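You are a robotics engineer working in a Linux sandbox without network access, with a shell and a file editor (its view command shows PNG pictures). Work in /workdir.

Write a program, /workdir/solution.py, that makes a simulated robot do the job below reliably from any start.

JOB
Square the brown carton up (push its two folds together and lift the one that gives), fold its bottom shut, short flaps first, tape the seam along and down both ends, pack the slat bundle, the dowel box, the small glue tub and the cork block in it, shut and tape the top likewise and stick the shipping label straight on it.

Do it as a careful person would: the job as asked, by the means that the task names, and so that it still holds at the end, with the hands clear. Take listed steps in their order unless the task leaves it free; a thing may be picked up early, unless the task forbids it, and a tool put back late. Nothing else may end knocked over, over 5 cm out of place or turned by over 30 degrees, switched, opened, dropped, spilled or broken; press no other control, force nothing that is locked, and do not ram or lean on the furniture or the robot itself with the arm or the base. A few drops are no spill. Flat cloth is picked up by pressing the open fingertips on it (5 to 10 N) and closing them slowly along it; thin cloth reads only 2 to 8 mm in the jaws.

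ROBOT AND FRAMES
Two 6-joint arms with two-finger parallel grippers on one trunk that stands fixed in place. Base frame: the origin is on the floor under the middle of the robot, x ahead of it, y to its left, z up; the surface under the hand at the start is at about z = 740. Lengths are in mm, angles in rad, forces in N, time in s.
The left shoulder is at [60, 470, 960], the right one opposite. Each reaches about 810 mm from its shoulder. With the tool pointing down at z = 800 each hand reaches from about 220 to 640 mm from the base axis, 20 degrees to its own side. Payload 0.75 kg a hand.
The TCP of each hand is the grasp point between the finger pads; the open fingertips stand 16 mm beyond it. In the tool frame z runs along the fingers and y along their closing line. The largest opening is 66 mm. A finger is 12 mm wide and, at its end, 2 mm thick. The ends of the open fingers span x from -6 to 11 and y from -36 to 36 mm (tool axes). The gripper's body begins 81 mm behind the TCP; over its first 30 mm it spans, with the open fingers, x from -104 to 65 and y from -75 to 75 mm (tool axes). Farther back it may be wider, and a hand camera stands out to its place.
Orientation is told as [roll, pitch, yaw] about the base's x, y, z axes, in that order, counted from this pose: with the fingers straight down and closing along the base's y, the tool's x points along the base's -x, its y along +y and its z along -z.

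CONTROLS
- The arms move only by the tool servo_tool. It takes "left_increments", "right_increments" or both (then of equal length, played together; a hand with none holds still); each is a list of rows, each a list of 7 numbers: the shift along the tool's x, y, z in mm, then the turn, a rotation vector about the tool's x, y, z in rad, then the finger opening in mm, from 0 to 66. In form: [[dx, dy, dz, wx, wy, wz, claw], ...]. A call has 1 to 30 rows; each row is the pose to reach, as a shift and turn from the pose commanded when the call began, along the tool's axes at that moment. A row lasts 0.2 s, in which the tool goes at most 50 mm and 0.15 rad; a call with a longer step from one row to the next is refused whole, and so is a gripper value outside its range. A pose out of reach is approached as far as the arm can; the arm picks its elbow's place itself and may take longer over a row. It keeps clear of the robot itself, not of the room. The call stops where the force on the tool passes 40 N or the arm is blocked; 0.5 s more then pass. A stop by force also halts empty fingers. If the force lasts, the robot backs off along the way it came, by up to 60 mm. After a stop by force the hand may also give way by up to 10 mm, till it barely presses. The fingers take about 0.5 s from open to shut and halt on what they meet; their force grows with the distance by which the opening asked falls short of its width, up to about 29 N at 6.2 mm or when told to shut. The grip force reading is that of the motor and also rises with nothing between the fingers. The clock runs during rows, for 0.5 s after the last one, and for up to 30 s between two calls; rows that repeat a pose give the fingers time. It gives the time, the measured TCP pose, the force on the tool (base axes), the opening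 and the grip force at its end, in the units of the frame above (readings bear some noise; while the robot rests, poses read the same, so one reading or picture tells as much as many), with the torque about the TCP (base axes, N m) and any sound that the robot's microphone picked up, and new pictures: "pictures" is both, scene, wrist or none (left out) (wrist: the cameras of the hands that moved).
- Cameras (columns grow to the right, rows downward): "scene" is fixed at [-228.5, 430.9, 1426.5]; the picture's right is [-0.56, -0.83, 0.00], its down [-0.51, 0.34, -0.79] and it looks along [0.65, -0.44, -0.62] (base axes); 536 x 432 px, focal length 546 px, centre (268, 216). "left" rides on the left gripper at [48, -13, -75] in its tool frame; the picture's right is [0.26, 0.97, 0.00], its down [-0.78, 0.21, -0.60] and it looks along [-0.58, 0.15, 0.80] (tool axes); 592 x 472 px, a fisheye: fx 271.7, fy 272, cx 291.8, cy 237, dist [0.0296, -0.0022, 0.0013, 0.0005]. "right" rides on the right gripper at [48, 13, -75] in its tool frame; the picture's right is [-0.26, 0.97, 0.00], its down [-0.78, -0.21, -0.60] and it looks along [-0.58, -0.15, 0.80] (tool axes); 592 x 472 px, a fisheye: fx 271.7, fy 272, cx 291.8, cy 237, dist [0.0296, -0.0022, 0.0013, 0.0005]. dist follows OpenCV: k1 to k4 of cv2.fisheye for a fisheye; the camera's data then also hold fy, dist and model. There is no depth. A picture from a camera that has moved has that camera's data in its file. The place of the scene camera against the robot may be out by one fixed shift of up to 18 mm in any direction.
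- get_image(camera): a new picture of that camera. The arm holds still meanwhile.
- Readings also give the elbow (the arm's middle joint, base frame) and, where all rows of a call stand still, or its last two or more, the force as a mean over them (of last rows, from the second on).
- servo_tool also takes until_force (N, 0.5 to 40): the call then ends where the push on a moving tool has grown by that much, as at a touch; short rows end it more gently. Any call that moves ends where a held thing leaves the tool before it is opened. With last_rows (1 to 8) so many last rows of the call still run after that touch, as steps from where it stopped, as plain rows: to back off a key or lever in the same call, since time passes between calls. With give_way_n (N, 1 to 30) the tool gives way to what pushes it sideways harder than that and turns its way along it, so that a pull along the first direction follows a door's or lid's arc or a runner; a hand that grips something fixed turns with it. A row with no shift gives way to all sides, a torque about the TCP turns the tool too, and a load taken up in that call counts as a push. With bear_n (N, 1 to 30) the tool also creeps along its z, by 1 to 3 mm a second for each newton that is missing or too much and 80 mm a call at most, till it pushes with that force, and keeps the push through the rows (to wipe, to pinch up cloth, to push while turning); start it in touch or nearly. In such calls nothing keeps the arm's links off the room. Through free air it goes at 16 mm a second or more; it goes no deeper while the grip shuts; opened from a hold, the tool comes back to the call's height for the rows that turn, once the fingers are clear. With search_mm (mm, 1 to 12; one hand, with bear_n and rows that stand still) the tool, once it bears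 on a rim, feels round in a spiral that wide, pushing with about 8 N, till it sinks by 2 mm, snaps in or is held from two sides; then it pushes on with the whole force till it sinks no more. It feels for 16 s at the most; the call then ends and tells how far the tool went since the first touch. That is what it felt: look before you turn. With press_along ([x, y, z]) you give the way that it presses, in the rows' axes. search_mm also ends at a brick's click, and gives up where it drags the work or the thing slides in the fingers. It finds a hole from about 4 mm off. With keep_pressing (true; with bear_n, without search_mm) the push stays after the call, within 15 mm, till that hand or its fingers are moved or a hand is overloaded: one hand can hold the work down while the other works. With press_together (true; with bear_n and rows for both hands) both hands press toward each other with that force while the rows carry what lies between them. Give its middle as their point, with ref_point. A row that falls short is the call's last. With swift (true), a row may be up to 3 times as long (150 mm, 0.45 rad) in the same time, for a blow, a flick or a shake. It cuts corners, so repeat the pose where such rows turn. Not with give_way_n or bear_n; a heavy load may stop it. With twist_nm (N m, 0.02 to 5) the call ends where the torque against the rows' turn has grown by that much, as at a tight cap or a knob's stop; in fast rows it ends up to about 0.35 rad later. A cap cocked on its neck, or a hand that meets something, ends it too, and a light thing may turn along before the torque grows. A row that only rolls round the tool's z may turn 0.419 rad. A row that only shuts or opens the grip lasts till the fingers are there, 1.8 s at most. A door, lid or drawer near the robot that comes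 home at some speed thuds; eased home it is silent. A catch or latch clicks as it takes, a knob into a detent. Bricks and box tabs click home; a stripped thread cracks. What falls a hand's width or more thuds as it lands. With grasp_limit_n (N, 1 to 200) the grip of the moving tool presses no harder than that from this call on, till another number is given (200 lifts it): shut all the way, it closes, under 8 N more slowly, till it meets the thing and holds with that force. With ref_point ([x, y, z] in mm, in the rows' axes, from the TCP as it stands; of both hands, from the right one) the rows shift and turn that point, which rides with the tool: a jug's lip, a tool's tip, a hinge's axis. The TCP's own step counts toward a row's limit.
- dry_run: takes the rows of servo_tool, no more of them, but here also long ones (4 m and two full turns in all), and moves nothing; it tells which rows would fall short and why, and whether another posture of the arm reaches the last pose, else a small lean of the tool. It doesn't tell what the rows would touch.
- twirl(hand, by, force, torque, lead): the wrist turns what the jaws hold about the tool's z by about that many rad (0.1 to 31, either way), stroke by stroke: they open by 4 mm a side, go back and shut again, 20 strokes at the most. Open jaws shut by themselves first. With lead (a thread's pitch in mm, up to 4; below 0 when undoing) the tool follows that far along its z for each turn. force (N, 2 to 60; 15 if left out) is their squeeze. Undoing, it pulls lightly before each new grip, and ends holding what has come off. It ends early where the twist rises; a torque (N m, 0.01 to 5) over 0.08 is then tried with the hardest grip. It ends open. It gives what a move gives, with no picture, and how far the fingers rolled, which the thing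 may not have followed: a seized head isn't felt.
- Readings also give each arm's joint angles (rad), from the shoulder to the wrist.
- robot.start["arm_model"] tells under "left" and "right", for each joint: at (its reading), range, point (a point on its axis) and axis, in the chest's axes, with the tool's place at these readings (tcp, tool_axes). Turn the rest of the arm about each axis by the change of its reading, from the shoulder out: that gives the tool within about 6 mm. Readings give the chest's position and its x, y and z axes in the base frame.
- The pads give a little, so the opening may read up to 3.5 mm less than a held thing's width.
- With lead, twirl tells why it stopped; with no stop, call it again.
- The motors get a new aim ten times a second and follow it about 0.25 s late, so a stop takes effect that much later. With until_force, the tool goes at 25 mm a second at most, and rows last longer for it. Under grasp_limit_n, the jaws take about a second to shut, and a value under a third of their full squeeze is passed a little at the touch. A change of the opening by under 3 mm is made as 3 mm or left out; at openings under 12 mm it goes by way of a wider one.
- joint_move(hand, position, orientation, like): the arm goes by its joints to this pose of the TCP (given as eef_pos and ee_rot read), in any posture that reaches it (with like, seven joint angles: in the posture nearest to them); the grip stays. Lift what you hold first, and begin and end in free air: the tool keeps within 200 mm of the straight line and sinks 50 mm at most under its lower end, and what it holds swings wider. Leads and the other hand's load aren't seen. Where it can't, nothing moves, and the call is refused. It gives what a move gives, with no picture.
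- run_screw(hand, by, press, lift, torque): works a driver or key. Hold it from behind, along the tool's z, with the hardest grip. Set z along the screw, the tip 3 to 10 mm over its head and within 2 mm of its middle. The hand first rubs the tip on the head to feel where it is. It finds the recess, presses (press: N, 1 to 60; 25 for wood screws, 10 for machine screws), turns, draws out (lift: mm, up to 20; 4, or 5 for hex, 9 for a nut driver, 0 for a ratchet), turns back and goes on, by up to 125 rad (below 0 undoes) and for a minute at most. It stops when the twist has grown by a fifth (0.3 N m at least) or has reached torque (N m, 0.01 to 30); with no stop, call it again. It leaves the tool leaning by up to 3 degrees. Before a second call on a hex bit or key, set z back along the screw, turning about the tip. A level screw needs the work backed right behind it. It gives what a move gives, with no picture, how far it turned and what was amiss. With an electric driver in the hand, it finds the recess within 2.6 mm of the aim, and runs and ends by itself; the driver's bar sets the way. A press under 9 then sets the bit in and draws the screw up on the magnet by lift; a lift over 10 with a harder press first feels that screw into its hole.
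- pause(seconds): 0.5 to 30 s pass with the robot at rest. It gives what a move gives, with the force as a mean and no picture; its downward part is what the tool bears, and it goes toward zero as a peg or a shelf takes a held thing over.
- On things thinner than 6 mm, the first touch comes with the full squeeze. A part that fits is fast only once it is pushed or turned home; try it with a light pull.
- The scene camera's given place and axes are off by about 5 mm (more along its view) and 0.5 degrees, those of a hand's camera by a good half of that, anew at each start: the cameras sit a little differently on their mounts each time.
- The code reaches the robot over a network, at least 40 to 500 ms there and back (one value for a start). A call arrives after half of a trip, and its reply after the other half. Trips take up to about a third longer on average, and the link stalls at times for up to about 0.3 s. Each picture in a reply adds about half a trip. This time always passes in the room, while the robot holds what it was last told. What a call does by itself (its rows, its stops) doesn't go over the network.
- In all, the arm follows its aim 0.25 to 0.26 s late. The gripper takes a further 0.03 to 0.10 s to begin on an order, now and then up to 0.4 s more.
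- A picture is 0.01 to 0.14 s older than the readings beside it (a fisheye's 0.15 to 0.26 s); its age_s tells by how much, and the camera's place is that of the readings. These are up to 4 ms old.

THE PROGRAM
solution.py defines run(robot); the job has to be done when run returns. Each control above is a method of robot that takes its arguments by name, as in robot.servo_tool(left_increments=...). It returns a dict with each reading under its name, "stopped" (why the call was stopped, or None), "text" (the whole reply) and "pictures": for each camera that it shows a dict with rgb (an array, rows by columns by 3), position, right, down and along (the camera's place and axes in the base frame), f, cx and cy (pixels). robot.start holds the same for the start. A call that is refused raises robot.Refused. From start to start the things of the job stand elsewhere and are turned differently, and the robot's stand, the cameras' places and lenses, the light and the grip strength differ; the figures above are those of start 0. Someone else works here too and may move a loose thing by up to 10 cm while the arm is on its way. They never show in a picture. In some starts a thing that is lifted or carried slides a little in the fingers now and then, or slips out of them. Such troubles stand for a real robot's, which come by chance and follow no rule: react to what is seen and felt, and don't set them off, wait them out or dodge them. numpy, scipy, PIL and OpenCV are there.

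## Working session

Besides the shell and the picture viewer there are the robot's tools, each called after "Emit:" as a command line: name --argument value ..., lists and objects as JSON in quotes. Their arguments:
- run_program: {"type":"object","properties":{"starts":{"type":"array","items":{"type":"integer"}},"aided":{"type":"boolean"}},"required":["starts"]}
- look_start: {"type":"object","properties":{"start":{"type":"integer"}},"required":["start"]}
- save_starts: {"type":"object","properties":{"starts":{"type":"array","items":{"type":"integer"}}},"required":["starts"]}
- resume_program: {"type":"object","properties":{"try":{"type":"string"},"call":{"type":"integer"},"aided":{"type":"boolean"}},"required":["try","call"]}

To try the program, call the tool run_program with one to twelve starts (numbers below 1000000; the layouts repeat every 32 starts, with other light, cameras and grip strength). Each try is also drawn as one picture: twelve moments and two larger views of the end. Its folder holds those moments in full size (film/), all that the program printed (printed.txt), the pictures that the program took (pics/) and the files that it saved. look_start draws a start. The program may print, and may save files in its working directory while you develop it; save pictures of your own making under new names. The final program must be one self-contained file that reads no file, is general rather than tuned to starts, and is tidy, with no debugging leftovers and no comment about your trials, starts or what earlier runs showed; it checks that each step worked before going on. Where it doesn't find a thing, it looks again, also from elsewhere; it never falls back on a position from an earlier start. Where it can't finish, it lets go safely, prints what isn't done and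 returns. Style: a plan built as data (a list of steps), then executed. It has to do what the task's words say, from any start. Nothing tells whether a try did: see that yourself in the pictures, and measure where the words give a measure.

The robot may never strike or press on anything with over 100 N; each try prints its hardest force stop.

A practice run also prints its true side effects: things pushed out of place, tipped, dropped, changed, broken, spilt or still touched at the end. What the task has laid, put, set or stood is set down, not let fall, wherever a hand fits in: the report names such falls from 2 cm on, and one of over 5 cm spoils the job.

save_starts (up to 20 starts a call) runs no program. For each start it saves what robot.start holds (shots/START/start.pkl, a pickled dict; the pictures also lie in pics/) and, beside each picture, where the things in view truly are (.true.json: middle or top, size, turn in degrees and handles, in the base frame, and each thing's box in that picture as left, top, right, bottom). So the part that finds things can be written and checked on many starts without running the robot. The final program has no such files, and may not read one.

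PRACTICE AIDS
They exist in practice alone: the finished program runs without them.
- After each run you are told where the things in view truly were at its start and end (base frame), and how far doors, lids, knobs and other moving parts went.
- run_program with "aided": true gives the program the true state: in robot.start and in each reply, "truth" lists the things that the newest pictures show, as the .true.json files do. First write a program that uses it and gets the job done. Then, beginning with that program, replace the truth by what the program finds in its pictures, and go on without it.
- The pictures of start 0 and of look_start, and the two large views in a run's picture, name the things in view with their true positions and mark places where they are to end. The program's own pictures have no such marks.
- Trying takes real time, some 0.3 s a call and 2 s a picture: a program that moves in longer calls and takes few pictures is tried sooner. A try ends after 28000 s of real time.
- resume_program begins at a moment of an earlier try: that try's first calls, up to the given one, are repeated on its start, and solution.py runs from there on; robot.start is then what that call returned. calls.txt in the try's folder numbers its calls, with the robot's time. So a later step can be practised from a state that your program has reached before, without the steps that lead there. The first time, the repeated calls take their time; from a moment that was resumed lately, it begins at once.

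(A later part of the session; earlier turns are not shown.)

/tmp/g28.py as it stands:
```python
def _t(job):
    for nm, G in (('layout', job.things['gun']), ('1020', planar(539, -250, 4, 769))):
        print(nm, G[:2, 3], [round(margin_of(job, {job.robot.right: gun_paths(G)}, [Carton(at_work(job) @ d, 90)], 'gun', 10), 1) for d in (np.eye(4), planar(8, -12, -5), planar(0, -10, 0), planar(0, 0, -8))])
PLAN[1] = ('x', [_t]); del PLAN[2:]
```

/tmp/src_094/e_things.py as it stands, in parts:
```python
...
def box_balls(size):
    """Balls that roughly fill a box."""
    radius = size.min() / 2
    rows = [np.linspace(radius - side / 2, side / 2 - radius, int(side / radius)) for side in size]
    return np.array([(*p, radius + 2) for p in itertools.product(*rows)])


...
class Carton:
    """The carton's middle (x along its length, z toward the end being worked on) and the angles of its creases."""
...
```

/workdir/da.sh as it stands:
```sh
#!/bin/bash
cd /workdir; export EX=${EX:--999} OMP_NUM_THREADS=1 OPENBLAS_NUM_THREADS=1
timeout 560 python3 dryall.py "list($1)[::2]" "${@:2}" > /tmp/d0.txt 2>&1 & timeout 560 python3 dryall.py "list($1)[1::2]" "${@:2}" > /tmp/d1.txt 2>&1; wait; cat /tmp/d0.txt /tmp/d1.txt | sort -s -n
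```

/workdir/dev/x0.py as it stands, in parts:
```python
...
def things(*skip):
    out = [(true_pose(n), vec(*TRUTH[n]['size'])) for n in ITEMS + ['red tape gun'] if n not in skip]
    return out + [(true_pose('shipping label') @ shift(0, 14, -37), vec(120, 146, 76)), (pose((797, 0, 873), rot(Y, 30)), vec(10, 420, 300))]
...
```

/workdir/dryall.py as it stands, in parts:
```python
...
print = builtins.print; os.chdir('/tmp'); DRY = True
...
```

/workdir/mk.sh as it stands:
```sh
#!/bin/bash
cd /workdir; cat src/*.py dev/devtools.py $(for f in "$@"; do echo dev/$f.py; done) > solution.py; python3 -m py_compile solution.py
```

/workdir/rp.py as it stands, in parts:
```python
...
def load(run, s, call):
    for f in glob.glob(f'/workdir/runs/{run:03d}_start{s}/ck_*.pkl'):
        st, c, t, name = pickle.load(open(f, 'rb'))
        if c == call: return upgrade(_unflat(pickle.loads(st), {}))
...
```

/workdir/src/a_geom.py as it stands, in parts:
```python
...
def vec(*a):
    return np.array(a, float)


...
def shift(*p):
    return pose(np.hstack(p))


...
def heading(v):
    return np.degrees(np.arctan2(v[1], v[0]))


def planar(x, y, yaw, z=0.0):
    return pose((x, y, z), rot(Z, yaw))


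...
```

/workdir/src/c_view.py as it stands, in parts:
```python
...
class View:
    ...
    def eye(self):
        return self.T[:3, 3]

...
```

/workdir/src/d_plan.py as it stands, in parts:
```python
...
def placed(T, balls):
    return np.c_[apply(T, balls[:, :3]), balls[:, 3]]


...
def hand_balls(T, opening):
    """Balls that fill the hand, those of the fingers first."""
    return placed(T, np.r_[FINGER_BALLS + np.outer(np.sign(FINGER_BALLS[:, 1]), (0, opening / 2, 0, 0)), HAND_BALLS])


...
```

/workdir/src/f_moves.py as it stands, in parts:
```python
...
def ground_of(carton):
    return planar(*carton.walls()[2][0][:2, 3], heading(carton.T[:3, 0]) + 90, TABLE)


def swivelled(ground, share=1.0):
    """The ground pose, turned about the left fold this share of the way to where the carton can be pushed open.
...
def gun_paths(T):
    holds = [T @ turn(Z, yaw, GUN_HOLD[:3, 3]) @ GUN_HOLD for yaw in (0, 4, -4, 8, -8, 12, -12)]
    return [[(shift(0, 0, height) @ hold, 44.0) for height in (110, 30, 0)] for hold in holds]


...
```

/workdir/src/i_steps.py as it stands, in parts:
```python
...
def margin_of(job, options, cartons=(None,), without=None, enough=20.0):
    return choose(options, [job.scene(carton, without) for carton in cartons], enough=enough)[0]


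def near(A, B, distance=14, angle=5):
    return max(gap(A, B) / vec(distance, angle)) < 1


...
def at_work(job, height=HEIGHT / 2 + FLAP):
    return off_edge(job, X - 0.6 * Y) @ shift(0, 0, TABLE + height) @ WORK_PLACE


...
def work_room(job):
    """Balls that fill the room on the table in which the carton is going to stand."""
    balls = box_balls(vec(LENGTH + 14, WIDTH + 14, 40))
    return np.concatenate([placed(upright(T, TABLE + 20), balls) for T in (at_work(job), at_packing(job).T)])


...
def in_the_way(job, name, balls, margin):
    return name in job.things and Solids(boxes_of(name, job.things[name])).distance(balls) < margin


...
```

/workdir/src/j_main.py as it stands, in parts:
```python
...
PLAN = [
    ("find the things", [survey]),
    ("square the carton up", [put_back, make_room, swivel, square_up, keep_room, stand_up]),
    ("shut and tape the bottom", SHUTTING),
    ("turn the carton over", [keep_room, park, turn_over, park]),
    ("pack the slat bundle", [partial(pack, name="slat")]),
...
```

```bash
cd /workdir; cat src/j_main.py src/h_state.py; cat dryall.py
```

```text
# ---------------------------------------------------------------- plan

SHUTTING = [put_back, slide_to_work, spread_long_flaps, fold_short_flaps, tuck_front_flap, fold_front_flap,
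            fold_back_flap, tape_seam, put_back, check_tape]
PLAN = [
    ("find the things", [survey]),
    ("square the carton up", [put_back, make_room, swivel, square_up, keep_room, stand_up]),
    ("shut and tape the bottom", SHUTTING),
    ("turn the carton over", [keep_room, park, turn_over, park]),
    ("pack the slat bundle", [partial(pack, name="slat")]),
    ("pack the dowel box", [partial(pack, name="dowel")]),
    ("pack the glue tub", [partial(pack, name="tub")]),
    ("pack the cork block", [partial(pack, name="cork")]),
    ("shut and tape the top", SHUTTING),
    ("stick the label on", [park, take_label, tack_label]),
    ("press the label on", [press_label]),
    ("tidy up", [park, return_gun, park]),
]
TRIES = 4


def let_go_of_all(job):
    """Takes the hands off the work; what they still hold stays in them."""
    robot = job.robot
    for arm in robot.arms:
        if arm in job.held and arm.width < GRIP_WIDTHS.get(job.held[arm][0], 0) - 10:
            name = job.let_go(arm, 66.0)
            job.things[name] = upright(job.things[name], TABLE + LOOKS[name][0])
    robot.move({arm: [0 * Z] for arm in robot.arms})
    for arm in robot.arms:
        if arm not in job.held:
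            if arm.load[0] or arm.opening:
                arm.load = (0.0, 0 * Z)
                robot.go(arm, max(arm.opening, 32.0), hold=2)
            withdraw(robot, arm, 50)
        withdraw(robot, arm, 80, Z)


def start_afresh(job):
    """After a mishap, takes the hands away and finds out how the carton and the other things are now."""
    let_go_of_all(job)
    if job.carton:
        park(job)
        for arm in job.robot.arms:
            watch(job, arm, job.carton.T[:3, 3], 380)
        sprung = [job.carton.folded(*angles) for angles in ((0,), (60,), (87, 14, 16), (85, 12, 52), (88, 52, 52))]
        job.observe(*job.mishaps or [job.carton, *sprung], corner=8, outline=0.5)
        views = job.glance(*job.robot.arms)
        for name in set(job.things) - {"leaflet"}:
            job.spot(name, views)


def succeeds(job, title, steps):
    try:
        for step in steps:
            step(job)
    except (Failure, ValueError, cv2.error) as failure:
        print(f"Trying to {title}: {failure}.")
        return False
    return True


def run(robot):
    job = Job(robot)
    for n, (title, steps) in enumerate(PLAN):
        if not any(succeeds(job, title, [start_afresh] * (attempt > 0) + steps) for attempt in range(TRIES)):
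            succeeds(job, "let go", [let_go_of_all, put_back])
            print("Not done:", "; ".join(title for title, _ in PLAN[n:]))
            return


# ---------------------------------------------------------------- what is known

RESTING = vec(12, 12, 2, 0.2, 0.2, 7)
ALOFT = vec(10, 10, 10, 4, 4, 6)
STOWED = vec(8, 8, 4, 3, 3, 6)
IN_HAND = vec(6, 1.5, 6, 2, 6, 2)
SEEN, SURE = 0.28, 0.36


def upright(T, height):
    return planar(*T[:2, 3], heading(T[:, 0]), height)


class Job:
    """The robot, and where the carton and the other things were last seen."""

    def __init__(self, link):
        self.robot = Robot(link)
        self.carton, self.mishaps, self.views = None, [], []
        self.things, self.homes = {}, {}
        self.held, self.first_grips, self.ways_back = {}, {}, {}
        self.tints, self.ground, self.edge = {}, None, None
        self.bare = np.ones(len(TAPE_TRACK), bool)

    def find_all(self, views):
        """Finds the table's colour, height and extent, and the things on it; tells whether all were seen."""
        grid = ground_grid(*TABLE_AREA, 10).reshape(-1, 3)
        bare = (abs(grid - (480, 0, TABLE)) < (170, 600, 1)).all(1)
        for arm in (*self.robot.arms, None):
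            own = [view for view in views if view.arm is arm]
            if arm is None:
                bare &= colour_map([view for view in views if view.arm], grid, "table") > 0.8
            self.tints[arm] = table_tint(own, grid[bare])
            for view in own:
                classify(view, self.tints[view.arm])
        found = {}
        for name in ("leaflet", "carton", "gun", "feeder", *SIZES):
            screens = [box for other in list(found)[2:] for box in boxes_of(other, found[other])]
            _, share, found[name] = best(fit_thing(views, name, T, RESTING + 6 * np.eye(6)[2], screens)
                                         for T in search(views, LOOKS[name], screens=screens))
            print('  F', name, round(share, 2), end='')  #dev
            if share < SEEN:
                return False
        self.robot.level(np.median([TABLE + LOOKS[name][0] - T[2, 3] for name, T in found.items()]) * Z)
        found = {name: upright(T, TABLE + LOOKS[name][0]) for name, T in found.items()}
        for name in ("carton", "leaflet"):
            found[name] = found[name] @ turn(Z, 180 * (found[name][0, 0] < 0), LOOKS[name][1][0][1])
        self.carton, self.things = lying(found.pop("carton"), 2), found
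        corners = np.concatenate([apply(T, CORNERS * size) for T, size in self.boxes()])
        self.ground, self.edge = cv2.convexHull(np.float32(corners[:, :2])), near_edge(views)
        print(' edge', self.edge, end='')  #dev
        report_all(self, views)  #dev
        return True

    def boxes(self, without=None):
        return [box for name, T in self.things.items() if name != without for box in boxes_of(name, T)]

    def scene(self, carton=None, without=None):
        work = boxes_of(without, self.things[without]) if without in self.things else []
        return Scene((carton or self.carton).boxes() + work, self.boxes(without))

    def look(self, arm=None, balls=loaded_balls):
        view = self.robot.look(arm)
        view.robot_balls = np.concatenate([balls(one, one.joints + one.offset, one.width) for one in self.robot.arms])
        return view

    def glance(self, *arms, balls=loaded_balls):
        """Pictures from these hands and from the scene camera; balls tells what may be in their way."""
        return [classify(self.look(arm, balls), self.tints[arm]) for arm in (None, *arms)]

    def observe(self, *expected, spread=RESTING, corner=4, flaps=0, outline=0.0):
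        """Finds the carton near one of these states, of which the first is the likeliest.

        Corner and flaps tell by how many degrees these angles are in doubt, and outline how much the silhouette counts.
        """
        views = self.views = self.glance(*self.robot.arms)
        screens = self.boxes()
        spread, expected = np.r_[spread, corner, np.ones(4) + flaps], expected or [self.carton]

        def match(carton, T):
            score, share, found = fit_carton(views, carton.changed(T=T), spread, screens)
            bonus = 15 * (carton is expected[0]) + (outline and outline * card_covered(views, found))
            return score + bonus, share, found

        fits = [match(carton, carton.T) for carton in expected]
        for carton in expected if best(fits)[1] < 0.5 else ():
            T, size = carton.hull()
            looks = T[2, 3] - TABLE, [(CARD, (0, 0, level * size[2]), size * (1, 1, 0)) for level in (-0.4, 0, 0.4)]
            fits += [match(carton, moved @ inv(T) @ carton.T)
                     for moved in search(views, looks, T, np.arange(-35, 36, 7), screens)]
        _, share, carton = best(fits)
        report_carton(self, views, expected, best(fits))  #dev
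        require(share > SURE, "the carton is not where it should be")
        self.carton = carton.folded(90, 90, 90) if carton.shut else carton
        return self.carton

    def spot(self, name, views, anywhere=False):
        """Looks for a thing near its last place, lying as it should or fallen over; tells whether the views show it."""
        last, screens, fits = self.things[name], [self.carton.hull(), *self.boxes(name)], []
        turns = np.zeros(1) if name == "tub" else np.arange(-82.5, 91, 7.5)
        for looks, roll in ((name, 0), (f"fallen {name}", 180 if name == "gun" else 90)):
            if looks in LOOKS and best(fits)[1] < 0.5:
                guesses = search(views, LOOKS[looks], None if anywhere else last, turns, screens)
                for guess in (upright(last, TABLE + LOOKS[looks][0]), *guesses):
                    score, share, T = fit_thing(views, looks, guess, RESTING, screens)
                    fits.append((score - 5 * bool(roll), share, T @ turn(X, roll)))
        _, share, T = best(fits)
        report_thing(self, name, _, share, T)  #dev
        found = share > (SEEN if norm((T - last)[:2, 3]) < 8 and T[:3, 2] @ last[:3, 2] > 0.5 else SURE)
        if found:
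            self.things[name] = T
        return found

    def hold(self, arm, name, grip):
        """Notes that the hand holds a thing at this pose in the tool's axes."""
        balls = box_balls(SIZES[name]) if name in SIZES else dict(gun=GUN_BALLS, label=LABEL_BALLS)[name]
        self.things.pop(name, None)
        self.held[arm], arm.load, arm.cargo = (name, grip), (WEIGHTS[name], grip[:3, 3]), placed(grip, balls)

    def take(self, arm, name, grip, way_back):
        """Notes that the hand has gripped a thing, and by which path it would put it back."""
        self.hold(arm, name, grip)
        self.first_grips[arm], self.ways_back[arm] = grip, way_back

    def see_grip(self, arm):
        """Sees how the held thing has slid and turned between the pads, and gives its pose in the tool's axes."""
        (name, grip), views = self.held[arm], self.glance(arm, balls=arm_balls)
        if name == "gun":
            _, share, T = fit_held_gun(views[1], arm.now, self.first_grips[arm])
        else:
            _, share, T = fit_thing(views, name, arm.now @ grip, IN_HAND, self.carton.boxes())
        report_grip(self, arm, _, share, T)  #dev
        if share > SURE:
            slid = inv(arm.now @ grip) @ T
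            self.hold(arm, name, grip @ pose(slid[:3, 3] * (X + Z), from_rotvec(rotvec(slid) * Y)))
        return self.held[arm][1]

    def let_go(self, arm, waypoint):
        name, grip = self.held.pop(arm)
        arm.load, arm.cargo = (0.0, 0 * Z), arm.cargo[:0]
        if name != "label":
            self.things[name] = arm.aim @ grip
        self.robot.go(arm, waypoint, hold=3)
        return name
"""dryall.py LAYOUTS STEPS: kinematic run on layouts from shots"""
import sys, glob, os, builtins
exec(compile(open('/workdir/solution.py').read(), 'solution.py', 'exec'))
print = builtins.print; os.chdir('/tmp'); DRY = True
ROWS = [0]
def _set(a, q):
    a.q, a.aim, a.joints = q, a.fk(q), q - a.offset; a.reading = a.fk(a.joints)
def play(self, tracks, **o):
    ROWS[0] += max(map(len, tracks.values())) + 3
    ms = []
    for k in range(max(map(len, tracks.values()))):
        ms.append(ball_distance(*[loaded_balls(a, a.q, a.opening) for a in self.arms]))
        for a, rows in tracks.items():
            q, w, a.push = rows[min(k, len(rows) - 1)]
            d = gap(a.aim, a.fk(q))
            if d[0] > 48 or d[1] > 8.3 or abs(q - a.q).max() > .5: print('LONG ROW', a.name, d, q - a.q)
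            _set(a, q); a.opening = w; a.width = (21 if a.name == 'right' else 50) if w == 0 and ('grasp_limit_n' in o or len(a.cargo) > 1) else w
    L, R = self.arms; m = ball_distance(*[loaded_balls(a, a.q, a.opening) for a in self.arms])
    m = min(m, *ms)
    if m < 8: print('HANDS CLOSE', round(m), 'bare', round(ball_distance(*[arm_balls(a, a.q, a.opening) for a in self.arms])))
def jump(self, a, q): os.environ.get("J") and print("J", a.name, a.q, q, a.aim[:3, 3].round(), a.fk(q)[:3, 3].round()); _set(a, q); a.synced = True; ROWS[0] += 8
Robot.play, Robot.jump, Robot.look, Robot.call = play, jump, lambda *a: None, lambda *a, **k: dict(text='', stopped=None)
Robot.heard = property(lambda s: 'rip ' * 5 + 'snap', lambda s, v: None)
def _obs(s, *e, **k):
    s.carton = e[0] if e else s.carton
    if s.carton.T[2, 2] > .9 and s.carton.corner == 84: s.carton = s.carton.changed(corner=83)
    return s.carton
def _spot(s, name, *a, **k): s.things[name] = upright(s.things[name], TABLE + LOOKS[name][0]); return True
Job.observe, Job.spot, Job.glance, Job.see_grip = _obs, _spot, lambda *a, **k: [], lambda s, arm: s.held[arm][1]
import json
search = lambda *a: []
colour_misses = lambda *a: ([9], [9])
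tape_contrast = lambda *a: np.ones(11) * 50
fit_thing = lambda v, n, T, *a: (50, .7, T)
def make(s):
    d = pickle.load(open(f'/workdir/shots/{s}/start.pkl', 'rb')); TRUTH.clear()
    for c in ['scene', 'left', 'right']:
        for t in json.load(open(f'/workdir/shots/{s}/pics/000_{c}.true.json'))['things']: TRUTH.setdefault(t['name'], dict(t, seen=0))
    for k, v in json.load(open('/workdir/extra.json')).get(str(s), {}).items(): TRUTH.setdefault(k, v)
    if 'brown carton' not in TRUTH:
        g = ground_of(true_carton()); TRUTH['brown carton'] = dict(centre=g[:3, 3], yaw=heading(g[:3, 0]) - 90, seen=0)
    l = TRUTH['shipping label']['centre']
    TRUTH.setdefault('red tape gun', dict(centre=[520, l[1] + 170, 769], yaw=8)); TRUTH.setdefault('small glue tub', dict(centre=[600, 400, 757], yaw=8))
    job = Job(type('L', (), dict(start=d)))
    job.things = {k: true_pose(k) for k in NAMES if k != 'label'}; t = TRUTH.get('leaflet', dict(centre=[830, TRUTH['brown carton']['centre'][1] - 60, 873], yaw=-90))
    job.things['leaflet'] = planar(*t['centre'][:2], t['yaw'] + 90, 744) @ shift(-96, 0, 0); t = TRUTH['brown carton']
    job.carton = lying(planar(*t['centre'][:2], t['yaw'] + 90, TABLE), 2)
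    job.ground = cv2.convexHull(np.float32(np.concatenate([apply(T, CORNERS * size) for T, size in job.boxes()])[:, :2]))
    job.edge = {21: 340, 29: 316, 8: 300, 9: 304, 11: 300, 14: 300, 18: 300}.get(s, 280)
    v = pickle.load(open('/workdir/surveys.pkl', 'rb')).get(s)
    if v: job.things, job.carton, job.ground, job.edge = dict(v['things']), job.carton.changed(T=v['carton']['T']), v['ground'], v.get('edge') or job.edge
    for a in job.robot.arms: _set(a, HOME)
    return job
if os.environ.get('OE'): exec(os.environ['OE'])
for s in eval(sys.argv[1]):
    job = make(s); out = []
    print = lambda *a, **k: out.append(str(round(max(a[1], -99))) if a[0] == '  pick' and not os.environ.get('V') else ' '.join(map(str, a))) if a[0] not in ('  touch', '  contact', '  grip', '  down', '  tape', '  in', '  label', '  feeder', '  pinch', '  clasp') else 0
    try:
        for n, (title, steps) in enumerate(PLAN):
            if n == 0: continue
            if len(sys.argv) > 2 and str(n) not in sys.argv[2].split(','):
                if n == 1: job.carton = Carton(at_work(job), 83)
                if n == 2: job.carton = Carton(at_work(job), 87, [90] * 4 + [0] * 4)
                if n == 3: job.carton = at_packing(job).changed(corner=93)
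                if 4 <= n <= 7: job.things.pop(steps[0].keywords['name'])
                if n == 8: job.homes.setdefault('gun', job.things['gun']); job.carton = Carton(at_work(job, 47.5), 93, [90] * 8)
                continue
            out.append(f'|{n}:'); t = time.time()
            for step in steps: step(job)
            if time.time() - t > 15: out.append(f'({time.time() - t:.0f}s)')
    except Failure as e: out.append(f'FAIL {e}')
    builtins.print(s, *out, flush=True, sep=os.environ.get('V') and '\n' or ' ')
```

```bash
cd /workdir; ./mk.sh rep y1; cat dev/y1.py; OE="$(cat /tmp/g28.py)" ./da.sh '[28]'; python3 - <<'E'
import pickle
v=pickle.load(open('/workdir/surveys.pkl','rb'))[28]
import numpy as np
for k,T in v['things'].items(): print(k,T[:3,3].round(),round(np.degrees(np.arctan2(T[1,0],T[0,0]))))
print(v.get('edge'))
E
cat src/d_plan.py
```

```text
STOP = 99; TRIES = 3; SHIFT = 0
28 |1: layout [ 541.57 -252.1 ] [np.float64(7.2), np.float64(0.4), np.float64(6.4), np.float64(6.6)] 1020 [ 539. -250.] [np.float64(8.6), np.float64(-0.3), np.float64(4.5), np.float64(6.8)]
leaflet [684.  57. 744.] -4
gun [ 542. -252.  769.] 5
feeder [ 533. -427.  815.] -99
slat [475. 337. 755.] -103
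dowel [674. 331. 757.] -134
tub [592. 214. 757.] -173
cork [323. 465. 754.] -106
248.0

# ---------------------------------------------------------------- planning

HOME = vec(0.15, -0.26, 2.0, 0, 1.2, 0.14)
TABLE = 740.0
PLATFORM = (shift(0, 0, 735), vec(370, 1400, 200))
TABLE_TOP = (shift(700, 0, TABLE - 50), vec(1050, 2400, 100))


class Solids:
    """A set of boxes, each given as the pose of its middle and its size."""

    def __init__(self, boxes):
        self.T = np.reshape([inv(T) for T, _ in boxes], (-1, 4, 4))
        self.half = np.reshape([size for _, size in boxes], (-1, 1, 3)) / 2

    def local(self, points):
        return points @ self.T[:, :3, :3].transpose(0, 2, 1) + self.T[:, None, :3, 3]

    def distances(self, points):
        out = abs(self.local(points)) - self.half
        return (norm(np.maximum(out, 0)) + np.minimum(out.max(2), 0)).min(0, initial=np.inf)

    def distance(self, balls):
        """The least distance from the balls to the boxes."""
        return (self.distances(balls[:, :3]) - balls[:, 3]).min(initial=np.inf)

    def hide(self, points, eye):
        """Which points lie behind a box, as seen from the eye."""
        start = self.local(points)
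        way = self.local(eye[None]) - start + 1e-9
        enter, leave = ((side * np.sign(way) * (self.half - 0.1) - start) / way for side in (-1, 1))
        return (np.maximum(enter.max(2), 0) < np.minimum(leave.min(2), 1)).any(0)


class Scene(Solids):
    """All that an arm keeps clear of. At work its fingers may touch the table and the carton, but no other thing."""

    def __init__(self, work, others):
        super().__init__([PLATFORM, TABLE_TOP, *work, *others])
        self.others = Solids(others)

    def clearance(self, balls):
        return min(self.others.distance(balls[:len(FINGER_BALLS)]), self.distance(balls[len(FINGER_BALLS):]))


def placed(T, balls):
    return np.c_[apply(T, balls[:, :3]), balls[:, 3]]


def ball_distance(a, b):
    return (norm(a[:, None, :3] - b[:, :3]) - a[:, None, 3] - b[:, 3]).min()


HAND_BALLS = np.array([(x, y, z, 12) for x, z in ((-15, -93), (15, -93), (-20, -112), (20, -112))
                       for y in (-64, -42, -20, 0, 20, 42, 64)]
                      + [(x, y, z, 21) for x, z in ((-77, -112), (-92, -117)) for y in (-7, 7)]
                      + [(-48, 0, -126, 20), (52, 9, -78, 15), (52, -9, -78, 15), (40, 0, -96, 18)]
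                      + [(0, 0, z, 34) for z in (-125, -160, -200)], float)
FINGER = [*((5 + 0.13 * d, 1 + 0.185 * d, TIP - d, 1 + 0.185 * min(d, 70)) for d in (3, 9, 17, 27, 40, 56, 78)),
          (14, 31, -79, 12)]
FINGER_BALLS = np.concatenate([vec(*FINGER) * (x, y, 1, 1) for x in (-1, 1) for y in (-1, 1)])


def hand_balls(T, opening):
    """Balls that fill the hand, those of the fingers first."""
    return placed(T, np.r_[FINGER_BALLS + np.outer(np.sign(FINGER_BALLS[:, 1]), (0, opening / 2, 0, 0)), HAND_BALLS])


def arm_balls(arm, q, opening):
    T, points, _ = arm.chain(q)
    links = np.r_[np.linspace(points[4], points[2], 8)[1:], np.linspace(points[2], points[1], 6)[1:4]]
    return np.r_[hand_balls(T, opening), np.c_[links, [34] * 5 + [42] * 5]]


def loaded_balls(arm, q, opening):
    return np.r_[arm_balls(arm, q, opening), placed(arm.fk(q), arm.cargo)]


def ease(arm, q):
    """How far a posture is from joint limits and singularities, on the scale of a clearance in mm."""
    return min(120 * arm.slack(q) - 4, 60 * abs(q[4]) - 8, 50 * q[2] - 8)


def continued(arm, q, T, depth=3):
    """The posture that a straight move from q to the pose ends in, if there is one."""
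    ends = [end for end in arm.postures(T) if end[4] * q[4] > 0 and ease(arm, end) > 0]
    if not ends or abs(ends[0] - q).max() < 0.7:
        return ends[0] if ends else None
    halfway = continued(arm, q, blend(arm.fk(q), T, 0.5), depth - 1) if depth else None
    return None if halfway is None else continued(arm, halfway, T, depth - 1)


def rate(arm, path, scenes):
    """The best margin with which the arm can follow these waypoints, and its postures on the way."""
    best = (-np.inf, None)
    for q in arm.postures(path[0][0]):
        qs = [q]
        while len(qs) < len(path) and qs[-1] is not None:
            qs.append(continued(arm, qs[-1], path[len(qs)][0]))
        if qs[-1] is not None:
            margins = [(ease(arm, q), scene.clearance(arm_balls(arm, q, waypoint[1])))
                       for q, waypoint, scene in zip(qs, path, itertools.cycle(scenes))]
            best = max(best, (np.min(margins) + 0.02 * np.min(margins, 0).sum(), qs), key=lambda b: b[0])
    return best


def choose(options, scenes, beside=None, enough=20.0):
    """Picks one of its paths for each arm; earlier paths win if their margin is enough.

    Gives the margin and {arm: (number of the path, postures)}. An arm that stays where it is may be named as beside.
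    """
    ranked = []
    for arm, paths in options.items():
        rated = [rate(arm, path, scenes) for path in paths]
        rated = [(min(m, enough) - 2 * i / len(paths), i, qs) for i, (m, qs) in enumerate(rated) if qs]
        ranked.append([(m, i, qs, [loaded_balls(arm, q, w[1]) for q, w in zip(qs, paths[i])])
                       for m, i, qs in sorted(rated, key=lambda r: -r[0])[:12]])
    best = (-np.inf, None)
    for combination in sorted(itertools.product(*ranked), key=lambda c: sorted(-r[0] for r in c)[::-1]):
        margin, tracks = min(r[0] for r in combination), [r[3] for r in combination]
        if margin <= best[0]:
            break
        if beside:
            tracks.append([loaded_balls(beside, beside.q, beside.width)])
        if len(tracks) > 1:
            margin = min(margin, min(map(ball_distance, *padded(tracks))) - 8)
        if margin > best[0]:
            best = (margin, {arm: r[1:3] for arm, r in zip(options, combination)})
    return best


def legs(a, b):
    """The postures from a to b; where the wrist flips over, its middle joint moves alone."""
    if a[4] * b[4] > 0:
        return [a, b]
    straight = a + (b - a) * a[4] / (a[4] - b[4])
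    return [a, *(straight + np.copysign(0.3, end[4]) * np.eye(6)[4] for end in (a, b)), b]


def route(robot, arm, goal, scene, attempt):
    """Postures by way of which the arm and its cargo get to the goal without touching anything."""
    other = robot.other(arm)
    others = loaded_balls(other, other.q, other.width)

    def clearance(q):
        balls = loaded_balls(arm, q, arm.width)
        return min(scene.distance(balls), ball_distance(balls, others) - 8)

    ends = [(q, clearance(q) - 1) for q in (arm.q, goal)]

    def free(a, b):
        stops = legs(a, b)
        steps = np.concatenate([np.linspace(p, q, int(abs(q - p).max() / 0.04) + 2) for p, q in zip(stops, stops[1:])])
        return all(clearance(q) > min(20, *(c + 15 * abs(q - end).max() for end, c in ends))
                   for q in (*steps[3::6], *steps))

    def length(via):
        return abs(np.diff([arm.q, *via, goal], axis=0) * (2, 2, 2, 1, 1, 0.5)).max(1).sum()

    def stopover(t, size):
        q = arm.q + (goal - arm.q) * t + size * dice.normal((0, -0.3, -0.1, 0, 0, 0), 0.3)
        q[4] = np.copysign(max(abs(q[4]), 0.35), goal[4] if goal[4] * arm.q[4] > 0 else q[4])
        return arm.limited(q, 0.2)

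    if attempt == 0 and free(arm.q, goal):
        return [goal]
    dice = np.random.default_rng(attempt)
    detours = [[stopover(t, size) for t in ts]
               for size in dice.uniform(0.2, 1.8, 250) + 0.2 * attempt for ts in ([dice.uniform(size=6)], [0, 1])]
    for via in sorted(detours, key=length):
        if all(map(free, [arm.q, *via], [*via, goal])):
            return [*via, goal]
    return None


def travel(robot, arm, goal, scene):
    """Takes the arm through free air to a posture."""
    if arm.push.any():
        robot.go(arm, 0 * Z)
    postures = next(filter(None, (route(robot, arm, goal, scene, attempt) for attempt in range(4))), None)
    require(postures, f"the {arm.name} arm finds no free way")
    for posture in postures:
        for q in legs(arm.q, posture)[1:]:
            if q[4] * arm.q[4] < 0:
                robot.flip(arm, q)
            else:
                robot.swing({arm: [q]})
```

```bash
cd /workdir; cat src/f_moves.py; cat runs/101_start1020/printed.txt | head -20; ls runs | tail -20
```

```text
# ---------------------------------------------------------------- hand poses

PACK_LEAN, LEANS = 25, (35, 43, 50, 24, 12)
FOLD_STYLES = list(itertools.product((0, 12, -12, 24, -24), (0, 180)))


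def attitude(tilt=0.0, lean=0.0, roll=0.0):
    """A hand from above, tilted toward +y, and leaning toward its camera so that the pads' edges lead."""
    return rot(X, -tilt) @ rot(Z, roll) @ DOWN @ rot(Y, -lean)


def finger_at(p, R, side, opening, edge=0.0):
    """The tool pose that puts the tip of the finger on that side at p."""
    return pose(p, R) @ shift(-edge, -np.sign(R[:, 1] @ side) * opening / 2, -TIP)


def on_flap(carton, i, angle, radius, along, R, opening, off=0.0):
    """The waypoint at which the outer fingertip holds a flap at this angle against its crease."""
    hinge, face = carton.hinge(i), rot(X, angle)
    edge = np.interp(face[:, 1] @ R[:, 0], (-0.1, 0.1), (9, -6))
    T = hinge @ finger_at(face @ (along, BOARD / 2 + off, radius), R, Y, opening, edge)
    force = 0.0 if off else (450, 300)[i % 2] / radius * np.clip((angle - carton.flaps[i]) / 25, 0, 1)
    return T, opening, -force * hinge[:3, :3] @ face[:, 1]


def raised(waypoint, height):
    return (shift(0, 0, height) @ waypoint[0], *waypoint[1:])


def backed(waypoint, distance):
    return waypoint[0] @ shift(0, 0, -distance), waypoint[1], 0 * Z


def watch_paths(arm, target, distance, side):
    """Tool poses from which the hand's camera sees the target from about this side, clear of the fingers."""
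    paths = []
    for aside, slope, roll in itertools.product((0, 30, -30, 60, -60), (55, 42, 70), (0, 180, 90, -90)):
        out = rot(Z, heading(side) + aside) @ rot(Y, -slope) @ X
        R = axes(-out, x=-Z) @ rot(Z, roll) @ rot(Y, 12)
        paths.append([(pose(target + distance * out, R) @ shift(-arm.mount[:3, 3]), 66.0)])
    return paths


def lying(ground, corner):
    """The carton on its front wall, whose middle is at the ground pose, with its bottom toward the robot."""
    middle = (0, -WIDTH / 2 * cosd(corner), BOARD + WIDTH / 2 * sind(corner))
    return Carton(ground @ pose(middle, axes(-X, y=Z)), corner)


def ground_of(carton):
    return planar(*carton.walls()[2][0][:2, 3], heading(carton.T[:3, 0]) + 90, TABLE)


def swivelled(ground, share=1.0):
    """The ground pose, turned about the left fold this share of the way to where the carton can be pushed open.

    The right arm is too soft to push on a fold that lies far ahead, and the flaps have to rise clear of the platform.
    """
    askew, corner = heading(ground[:, 0]), apply(ground, (-HEIGHT / 2 - FLAP, -LENGTH / 2 - WIDTH, 0))
    angle = -askew if askew > 10 else min(6 - askew, 13) * (corner[0] < 195)
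    return ground @ turn(Z, share * angle, LENGTH / 2 * Y)


def arc_force(angle):
    """The forces inward and downward that raise the right fold and keep the fingertip in its groove."""
    down, moment = np.interp(angle, (12, 32, 58, 95), (2, 6, 9, 10)), np.interp(angle, (12, 32, 95), (200, 400, 550))
    return ((down * cosd(angle) + moment / WIDTH) / sind(angle), down) if angle < 100 else (0, 5)


def on_low_fold(ground, angle, style, off=0.0, up=0.0):
    """The waypoint at which closed fingers bar the way of the left fold: on the table until the wall is steep."""
    inward, down = arc_force(angle)
    height, weight = (1, 6) if angle < 50 else (8, 0)
    tip = (0, LENGTH / 2 + 2 + height / 4 + off, height + up)
    T = ground @ tip_at(tip, attitude(np.interp(angle, (55, 88), (32, 45)), *style))
    return T, 0.0, (off == 0) * (-(inward + 0.3 * down) * ground[:3, 1] - weight * Z)


def on_high_fold(ground, angle, style, off=0.0, up=0.0):
    """The waypoint at which the pad of the outer finger bears on the lying carton's right fold."""
    inward, down = arc_force(angle)
    fold = (0, -LENGTH / 2 - 2 - WIDTH * cosd(angle) - off, 4 + WIDTH * sind(angle) + up)
    T = ground @ finger_at(fold, attitude(-np.interp(angle, (0, 100), (15, 40)), *style), -Y, 66)
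    return T, 66.0, (off == 0) * (inward * ground[:3, 1] - down * Z)


def swivel_paths(grounds):
    """For the left and the right hand, ways to take the flat carton through these ground poses."""
    stops = [(grounds[0], 45), *((ground, 0) for ground in grounds), (grounds[-1], 45)]
    return [[[on_fold(ground, 2, style, 8, up) for ground, up in stops] for style in FOLD_STYLES]
            for on_fold in (on_low_fold, on_high_fold)]


def squaring_paths(stages):
    """For the left and the right hand, ways to take the lying carton through these ground poses and corner angles."""
    lows, highs = [], []
    barred, end = [stage for stage in stages[1:] if stage[1] < 100], stages[-1][0]
    for style in FOLD_STYLES:
        lows.append([on_low_fold(*stages[0], style, 8, up) for up in (45, 0)]
                    + [on_low_fold(*stage, style) for stage in barred]
                    + [on_low_fold(*barred[-1], style, *away) for away in ((45, 18), (100, 55), (170, 90))])
        highs.append([on_high_fold(*stages[0], style, 8, up) for up in (45, 0)]
                     + [on_high_fold(*stage, style) for stage in (*stages[1:], (end, 120), (end, 104))]
                     + [on_high_fold(end, angle, style, 0.1, up)
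                        for angle, up in ((104, 0), (95, 2), (88, 20), (84, 70))])
    return lows, highs


def spread_paths(carton, i, angles):
    """Ways for the inner finger of a hand that comes astride a long flap to bend it outward and to ease it back."""
    paths = []
    for spin, roll in itertools.product((0, 25, -25, 40, -40), (0, 180)):
        def at(angle, off=0.0):
            face = carton.hinge(i) @ turn(X, angle)
            force = 0.0 if off else 6 * np.clip((angles[0] - angle) / 25, 0, 1)
            tip = (0, -BOARD / 2 - 3 - off, FLAP - 20)
            return face @ finger_at(tip, rot(Y, spin) @ attitude(8, 0, roll), -Y, 40), 40.0, force * face[:3, 1]

        way_in = [raised(at(angles[0], 16), 55), at(angles[0], 16), *map(at, angles)]
        paths.append(way_in + way_in[::-1])
    return paths


def short_flap_paths(carton, i, angles):
    paths = []
    for spin, roll in itertools.product((0, 20, -20), (0, 180)):
        def at(angle, off=0.0):
            tilt, normal = np.interp(angle, (0, 45), (22, 28)), rot(X, angle)[:, 1]
            R = rot(normal, np.interp(angle, (0, 60), (spin, 0))) @ attitude(tilt, 7, roll)
            return on_flap(carton, i, angle, 58, 0, R, 28.0, off)

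        paths.append([raised(at(angles[0], 9), 25), at(angles[0], 8), *map(at, angles)])
    return paths


def lever_paths(carton, i):
    """Astride a long flap, one fingertip folds the near short flap down; then the hand tips the long flap over it.

    The last six waypoints lead away again. Where the short flap follows the fingertip up, the hand stays tilted
    meanwhile, since an upright finger would jam between the two flaps.
    """
    paths, side, rest, overhang = [], 1 - i, carton.flaps[3], FLAP * sind(np.clip(carton.flaps[i] - 3, 0, 15))
    tilts = (42, 32, 15, 0, 0, 0) if i == 0 else (46, 46, 46, 46, 30, 0)
    for leans in ((30, 44), (38, 44)) if i == 0 else ((30, 30), (22, 22), (36, 38)):
        def at(angle, inward, tilt, opening, off=0.0):
            radial, normal = vec(sind(angle), 0, cosd(angle)), vec(-cosd(angle), 0, sind(angle))
            tip = vec(-LENGTH / 2 - 2, -inward, -BOARD) + 36 * radial + (2 + off) * normal
            force = 0.0 if off else 8 * np.clip((angle - rest) / 25, 0, 1)
            R = attitude(-tilt, np.interp(tilt, (0, 44), leans), 90 * i)
            return carton.hinge(i) @ finger_at(tip * (side, 1, 1), R, -Y, opening, 9), opening, -force * Z

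        paths.append([raised(at(rest, 22 + overhang, 0, 44.0, 6), height) for height in (80, 40)]
                     + [at(rest, 12, 0, 26.0, 8), *(at(angle, 12, 0, 26.0) for angle in np.linspace(rest, 94, 4)),
                        at(94, 11, 10, 16.0), at(94, 9, 25, 12.0), at(94, 8, 44 + i, 12.0)]
                     + [at(*stage, 1) for stage in zip((92, 84, 72), (8, 11, 18), tilts, (26.0, 40.0, 50.0))]
                     + [raised(at(rest, 30, tilt, 50.0, 8), height) for tilt, height in zip(tilts[3:], (0, 30, 80))])
    return paths


def front_flap_paths(carton, angles):
    """Ways to fold the front flap right opposite the other hand, so that the carton does not turn."""
    return [[raised(on_flap(carton, 2, angles[0], 54, 66, R, 0.0, 14), height) for height in (20, 0)]
            + [on_flap(carton, 2, angle, 54 - aside, 66 - aside, R, 0.0)
               for angle, aside in zip(angles, np.interp(angles, (50, 90), (0, 18)))]
            for R in (attitude(10, 48, -60), attitude(25, 45, -60), attitude(10, 55, -80), attitude(10, 42, -45))]


def back_flap_paths(carton, angles):
    """Ways to fold the back flap that end with a fingertip on either side of the seam."""
    paths = []
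    for first, last in itertools.product((0, 20, -20, 35, -35), (0, -20)):
        def at(angle, off=0.0):
            spin, tilt = np.interp(angle, (20, 80), (first, last)), np.interp(angle, (0, 45, 90), (22, 30, 22))
            return on_flap(carton, 0, angle, 60, -70, rot(rot(X, angle)[:, 1], spin) @ attitude(tilt), 30.0, off=off)

        hold = carton.T @ tip_at((-74, 0, HEIGHT / 2 + 5), attitude(0, 30))
        paths.append([raised(at(angles[0], 12), 30), at(angles[0], 10), *map(at, angles),
                      (hold, 32.0, -9 * Z), (hold, 32.0, -18 * Z)])
    return paths


def pin_paths(carton):
    """Ways for closed fingers to pin the shut carton to the table, beside the tape's track."""
    return [[(carton.T @ finger_at((-15, 60, HEIGHT / 2 + height), rot(Z, side) @ attitude(0, 44), Y, 0, 9),
              0.0, -force * Z) for height, force in ((30, 0), (2, 0), (2, 16))] for side in (-90, -70, -110, -50)]


def gun_paths(T):
    holds = [T @ turn(Z, yaw, GUN_HOLD[:3, 3]) @ GUN_HOLD for yaw in (0, 4, -4, 8, -8, 12, -12)]
    return [[(shift(0, 0, height) @ hold, 44.0) for height in (110, 30, 0)] for hold in holds]


def upending_paths(T, spot):
    """Ways to raise the overturned gun by its handle's end, to roll it about the handle and to lay it on the spot."""
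    def arc(gun, lean, top):
        nose = upright(gun @ shift(156, -17, 0), TABLE)
        return [nose @ pose(rot(Y, t * top) @ (-277, 0, 29), attitude(0, lean + t * (90 - top - lean)))
                for t in (0, 0.4, 0.7, 1)]

    paths = []
    for top, lean, first, swing in itertools.product((55, 46), (10, 35), (0, 180), (180, -180)):
        rise, fall = arc(T, lean, top), arc(spot, lean, top)[::-1]
        aloft = [shift(0, 0, 55) @ blend(rise[-1], fall[0], t) @ turn(Z, t * swing) for t in np.linspace(0, 1, 7)]
        path = [(hold @ turn(Z, first), 0.0) for hold in (*rise, *aloft, *(hold @ turn(Z, swing) for hold in fall))]
        paths.append([(shift(0, 0, 70) @ path[0][0], 44.0), (path[0][0], 44.0), *path[1:]])
    return paths


def roller_at(carton, grip, undone, x, z, tilt, push_x=0.0, push_z=0.0):
    """The waypoint that puts the roller at this place in the seam's plane, with a share of the gun's droop undone."""
    R = axes(-Y, x=vec(sind(tilt), 0, -cosd(tilt))) @ blend(GUN_HOLD, inv(grip), undone)[:3, :3]
    return carton.T @ pose((x, 0, z), R) @ shift(-apply(grip, ROLLER)), 0.0, carton.T[:3, :3] @ (push_x, 0, push_z)


def pinch_paths(cartons, bend):
    """Ways to carry the carton through these poses by one of its long flaps, which at first is bent outward."""
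    paths = []
    for spin, i, side in itertools.product((0, 20, -20, 35, -35, 45, -45), (0, 2), (1, -1)):
        hold = pose((0.6 * spin, 0, FLAP - 20), rot(Y, spin) @ axes(-Z, y=side * Y))
        flaps = [carton.hinge(i) @ turn(X, carton.flaps[i]) for carton in cartons]
        poses = [T @ hold for T in (flaps[0] @ turn(X, -bend, hold[:3, 3]), *flaps[1:])]
        paths.append([(poses[0] @ shift(0, 0, -58), 32.0), *((T, 0.0) for T in poses),
                      (poses[-1] @ shift(0, 0, -70), 32.0)])
    return paths


def squeeze_path(cartons, side, opening, slant, roll=None):
    """Fingertips on a long wall near the open end. They grip only when square to it: then they roll along with it."""
    path, level = [], np.clip(TABLE + 85 - cartons[0].T[2, 3], -30, 30)
    for n, carton in enumerate(cartons):
        stage, out = min(n, len(cartons) - 1 - n), side * carton.T[:3, 1]
        way = slant[0] * Z + slant[1] * np.cross(out, Z)
        if roll is None:
            R = axes(-out - way, x=Z)
        else:
            R = axes(-out - way * (stage < 2), x=carton.T[:3, 2]) @ rot(Z, roll)
        tip = apply(carton.T, level * Z) + out * (WIDTH / 2 + BOARD + 1) + (16 * out + 25 * Z) * (stage == 0)
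        path.append((tip_at(tip - R[:, 0] * 9 * (roll is None), R), opening, -13.0 * (stage > 0) * out))
    return path


def shove_paths(cartons):
    """Ways for both fingertips to push the shut carton through these poses by its front wall."""
    return [[(carton.T @ tip_at((0, -WIDTH / 2 - off, up), rot(Y, spin) @ attitude(-tilt, 0, roll)), 66.0)
             for carton, off, up in zip(cartons, (30, 30, 11, 11), (80, 0, 0, 0))]
            for spin, tilt, roll in itertools.product((0, 25, -25), (20, 32), (90, -90))]


def top_hold(name, lean, offset=0.0):
    """The tool pose, in an item's axes, that holds it by its sides."""
    return tip_at((offset, 0, SIZES[name][2] / 2 - 15), attitude(0, lean))


def grasp_paths(name, T, lean, askew, offset=0.0):
    """Ways down to an item; the hand may come so many degrees askew, since the item then turns into the grip."""
    paths = []
    skews = itertools.product((0, 8, -8, 16, -16, 23, -23), (0, 10, -10))
    skews = sorted((skew for skew in skews if norm(skew) <= askew), key=norm)
    for (tilt, yaw), side in itertools.product(skews, range(0, 360, 30 if name == "tub" else 180)):
        hold = T @ turn(Z, side) @ pose((offset, 0, 0), rot(Z, yaw) @ rot(X, tilt)) @ top_hold(name, lean)
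        paths.append([(shift(0, 0, height) @ hold, 66.0) for height in (75, 28, 0)])
    return paths


def poke_paths(T, stops):
    """Ways for closed fingertips to pass through these stops: y and z in the pose's axes, and a force downward."""
    return [[(T @ finger_at((0, y, z), R, Y, 0, 9), 0.0, -force * Z) for y, z, force in stops]
            for R in (rot(Z, side) @ attitude(0, lean) for lean in (10, 30, 45) for side in range(0, 360, 30))]


def stow_path(carton, name, column, row, below, offset):
    """The way into the carton: a long item enters end first, and the hand's rail tilts clear of the short flap."""
    path = []
    for height in (175 - below, 130, 100, 80, 55, 25, 0):
        pitch = np.interp(height, (50, 100), (0, 30)) * (name == "slat")
        inward = 0.25 * pitch or np.interp(height + below, (70, 150), (0, row))
        rest = BOARD * 1.5 - HEIGHT / 2 + below + SIZES[name][2] / 2
        spot = carton.T @ shift(column, inward - row, rest + 5 + height) @ turn(Y, -column / 5.5) @ turn(Z, -90)
        path.append((spot @ top_hold(name, PACK_LEAN - pitch, offset), 0.0))
    return path


def label_holds():
    """Tool poses, in the label's axes, that pinch the end that overhangs the feeder's bar."""
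    return [tip_at((-26 * sind(side), -42 - 11.5 * sind(side) ** 2, 0),
                   rot(Z, -side) @ rot(X, -slope) @ axes(Y, y=up * Z)) @ shift(-2.5, 0, 0)
            for slope in (15, 25, 33) for side in (0, 30, -30, 55, -55, 80, -80, -95) for up in (1, -1)]


def label_paths(T, holds):
    """Ways in to the label's end from the side and then straight up with it."""
    return [[(shift(-40 * unit((T @ hold)[:3, 2] * (1, 1, 0))) @ T @ hold, 26.0), (T @ hold, 26.0),
             (shift(0, 0, 90) @ T @ hold, 0.0)] for hold in holds]


def press_paths(T, spots):
    """Ways to press both fingertips on each of these spots of the label."""
    attitudes = [attitude(0, lean, roll) for lean in (8, 30, 45) for roll in (0, 180, -45, 135, -90, 90, 45, -135)]
    return [[(T @ tip_at((x, y, height), R) @ shift(-6, 0, 0), 22.0, -force * Z)
             for x, y in spots for height, force in ((14, 0), (1, 0), (1, 14), (1, 14), (1, 0), (14, 0))]
            for R in attitudes]
Trying to shut and tape the bottom: the hands cannot get there.
Trying to shut and tape the bottom: the hands cannot get there.
Trying to shut and tape the bottom: the right hand cannot reach [ 126.  134. 1010.].
Trying to shut and tape the bottom: the hands cannot get there.
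Not done: shut and tape the bottom; turn the carton over; pack the slat bundle; pack the dowel box; pack the glue tub; pack the cork block; shut and tape the top; stick the label on; press the label on; tidy up
101_start1023
101_start1024
101_start1029
101_start1030
101_start1031
101_start1032
101_start1033
101_start1034
101_start1043
101_start1049
102_start1020
102_start1021
102_start1024
102_start1030
102_start1033
102_start1034
103_start1034
104_start1034
105_start1034
106_start1034
```

```bash
cd /workdir; cat > /tmp/g28.py <<'E'
def _t(job):
    G = job.things['gun']
    grounds = [swivelled(ground_of(job.carton), share) for share in (0, 0.5, 1)]
    hands = [hand_balls(*on_fold(T, 2, (0, 0), 10)[:2]) for T in grounds for on_fold in (on_low_fold, on_high_fold)]
    sweeps = [placed(T @ shift(0, -67, 10), box_balls(vec(241, 370, 24))) for T in grounds if not near(T, grounds[0])]
    taken = np.concatenate([work_room(job) + (0, 0, 0, 12), *hands, *sweeps])
    print(G[:2, 3].round(), round(heading(G[:,0])), 'way' * bool(in_the_way(job, 'gun', taken, 8)), round(float(margin_of(job, {job.robot.right: gun_paths(G)}, [job.carton], 'gun', 10))), [round(float(margin_of(job, {job.robot.right: gun_paths(G)}, [Carton(at_work(job) @ d, 90)], 'gun', 10))) for d in (np.eye(4), planar(8, -12, -5), planar(12, -12, 8))])
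PLAN[1] = ('x', [_t]); del PLAN[2:]
E
OE="$(cat /tmp/g28.py)" ./da.sh 'range(32)'
```

```text
Traceback (most recent call last):
  File "/workdir/dryall.py", line 69, in <module>
    for step in steps: step(job)
                       ~~~~^^^^^
  File "<string>", line 7, in _t
  File "/workdir/dryall.py", line 57, in <lambda>
    print = lambda *a, **k: out.append(str(round(max(a[1], -99))) if a[0] == '  pick' and not os.environ.get('V') else ' '.join(map(str, a))) if a[0] not in ('  touch', '  contact', '  grip', '  down', '  tape', '  in', '  label', '  feeder', '  pinch', '  clasp') else 0
                                                                                                                                                 ^^^^^^^^^^^^^^^^^^^^^^^^^^^^^^^^^^^^^^^^^^^^^^^^^^^^^^^^^^^^^^^^^^^^^^^^^^^^^^^^^^^^^^^^^^^^^^^^^^^^^^^^^^^^^^^^^^^^^^^
ValueError: The truth value of an array with more than one element is ambiguous. Use a.any() or a.all()
Traceback (most recent call last):
  File "/workdir/dryall.py", line 69, in <module>
    for step in steps: step(job)
                       ~~~~^^^^^
  File "<string>", line 7, in _t
  File "/workdir/dryall.py", line 57, in <lambda>
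    print = lambda *a, **k: out.append(str(round(max(a[1], -99))) if a[0] == '  pick' and not os.environ.get('V') else ' '.join(map(str, a))) if a[0] not in ('  touch', '  contact', '  grip', '  down', '  tape', '  in', '  label', '  feeder', '  pinch', '  clasp') else 0
                                                                                                                                                 ^^^^^^^^^^^^^^^^^^^^^^^^^^^^^^^^^^^^^^^^^^^^^^^^^^^^^^^^^^^^^^^^^^^^^^^^^^^^^^^^^^^^^^^^^^^^^^^^^^^^^^^^^^^^^^^^^^^^^^^
ValueError: The truth value of an array with more than one element is ambiguous. Use a.any() or a.all()
```

```bash
cd /workdir; sed -i "s/print(G\[:2, 3\]/print('g', G[:2, 3]/" /tmp/g28.py; OE="$(cat /tmp/g28.py)" ./da.sh 'range(32)'
```

```text
0 |1: g [ 491. -378.] 3  6 [6, 6, 6]
1 |1: g [ 484. -214.] 15 way 7 [7, 7, 7]
2 |1: g [ 523. -204.] 20 way 6 [1, -11, 1]
3 |1: g [ 462. -229.] 0 way 7 [7, 7, 7]
4 |1: g [ 483. -298.] 4  7 [7, 7, 7]
5 |1: g [ 609. -196.] 4 way 7 [-9, -11, -12]
6 |1: g [ 460. -188.] 8 way 7 [7, 3, 6]
7 |1: g [ 515. -240.] 11 way 7 [7, 7, 7]
8 |1: g [ 509. -311.] 2  7 [7, 7, 7]
9 |1: g [ 511. -395.] -2 way 6 [6, 6, 6]
10 |1: g [ 440. -272.] 16 way 6 [6, 6, 6]
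11 |1: g [ 519. -339.] 11 way 6 [6, 6, 6]
12 |1: g [ 518. -337.] 11  6 [6, 6, 6]
13 |1: g [ 467. -195.] 7 way 7 [7, 4, 6]
14 |1: g [ 514. -235.] 11 way 7 [7, 4, 7]
15 |1: g [ 461. -296.] 10 way 7 [7, 7, 7]
16 |1: g [ 457. -181.] 7 way 7 [4, -2, -2]
17 |1: g [ 536. -232.] 0 way 7 [2, -12, 2]
18 |1: g [ 545. -152.] 1 way 7 [-21, -30, -25]
19 |1: g [ 493. -405.] -1  6 [6, 6, 6]
20 |1: g [ 438. -281.] -2 way 7 [7, 7, 7]
21 |1: g [ 572. -373.] 11  6 [6, 6, 6]
22 |1: g [ 466. -236.] 12 way 7 [7, 7, 7]
23 |1: g [ 484. -223.] 24 way 6 [6, 6, 6]
24 |1: g [ 459. -343.] 11 way 6 [6, 6, 6]
25 |1: g [ 514. -339.] 0  7 [7, 7, 7]
26 |1: g [ 406. -278.] 12 way 7 [7, 7, 7]
27 |1: g [ 505. -168.] 5 way 7 [-11, -14, -12]
28 |1: g [ 542. -252.] 5  7 [7, 0, 7]
29 |1: g [ 564. -274.] -1  7 [7, 0, 7]
30 |1: g [ 566. -221.] 12  7 [-8, -14, -10]
31 |1: g [ 489. -284.] 7 way 7 [7, 7, 7]
```

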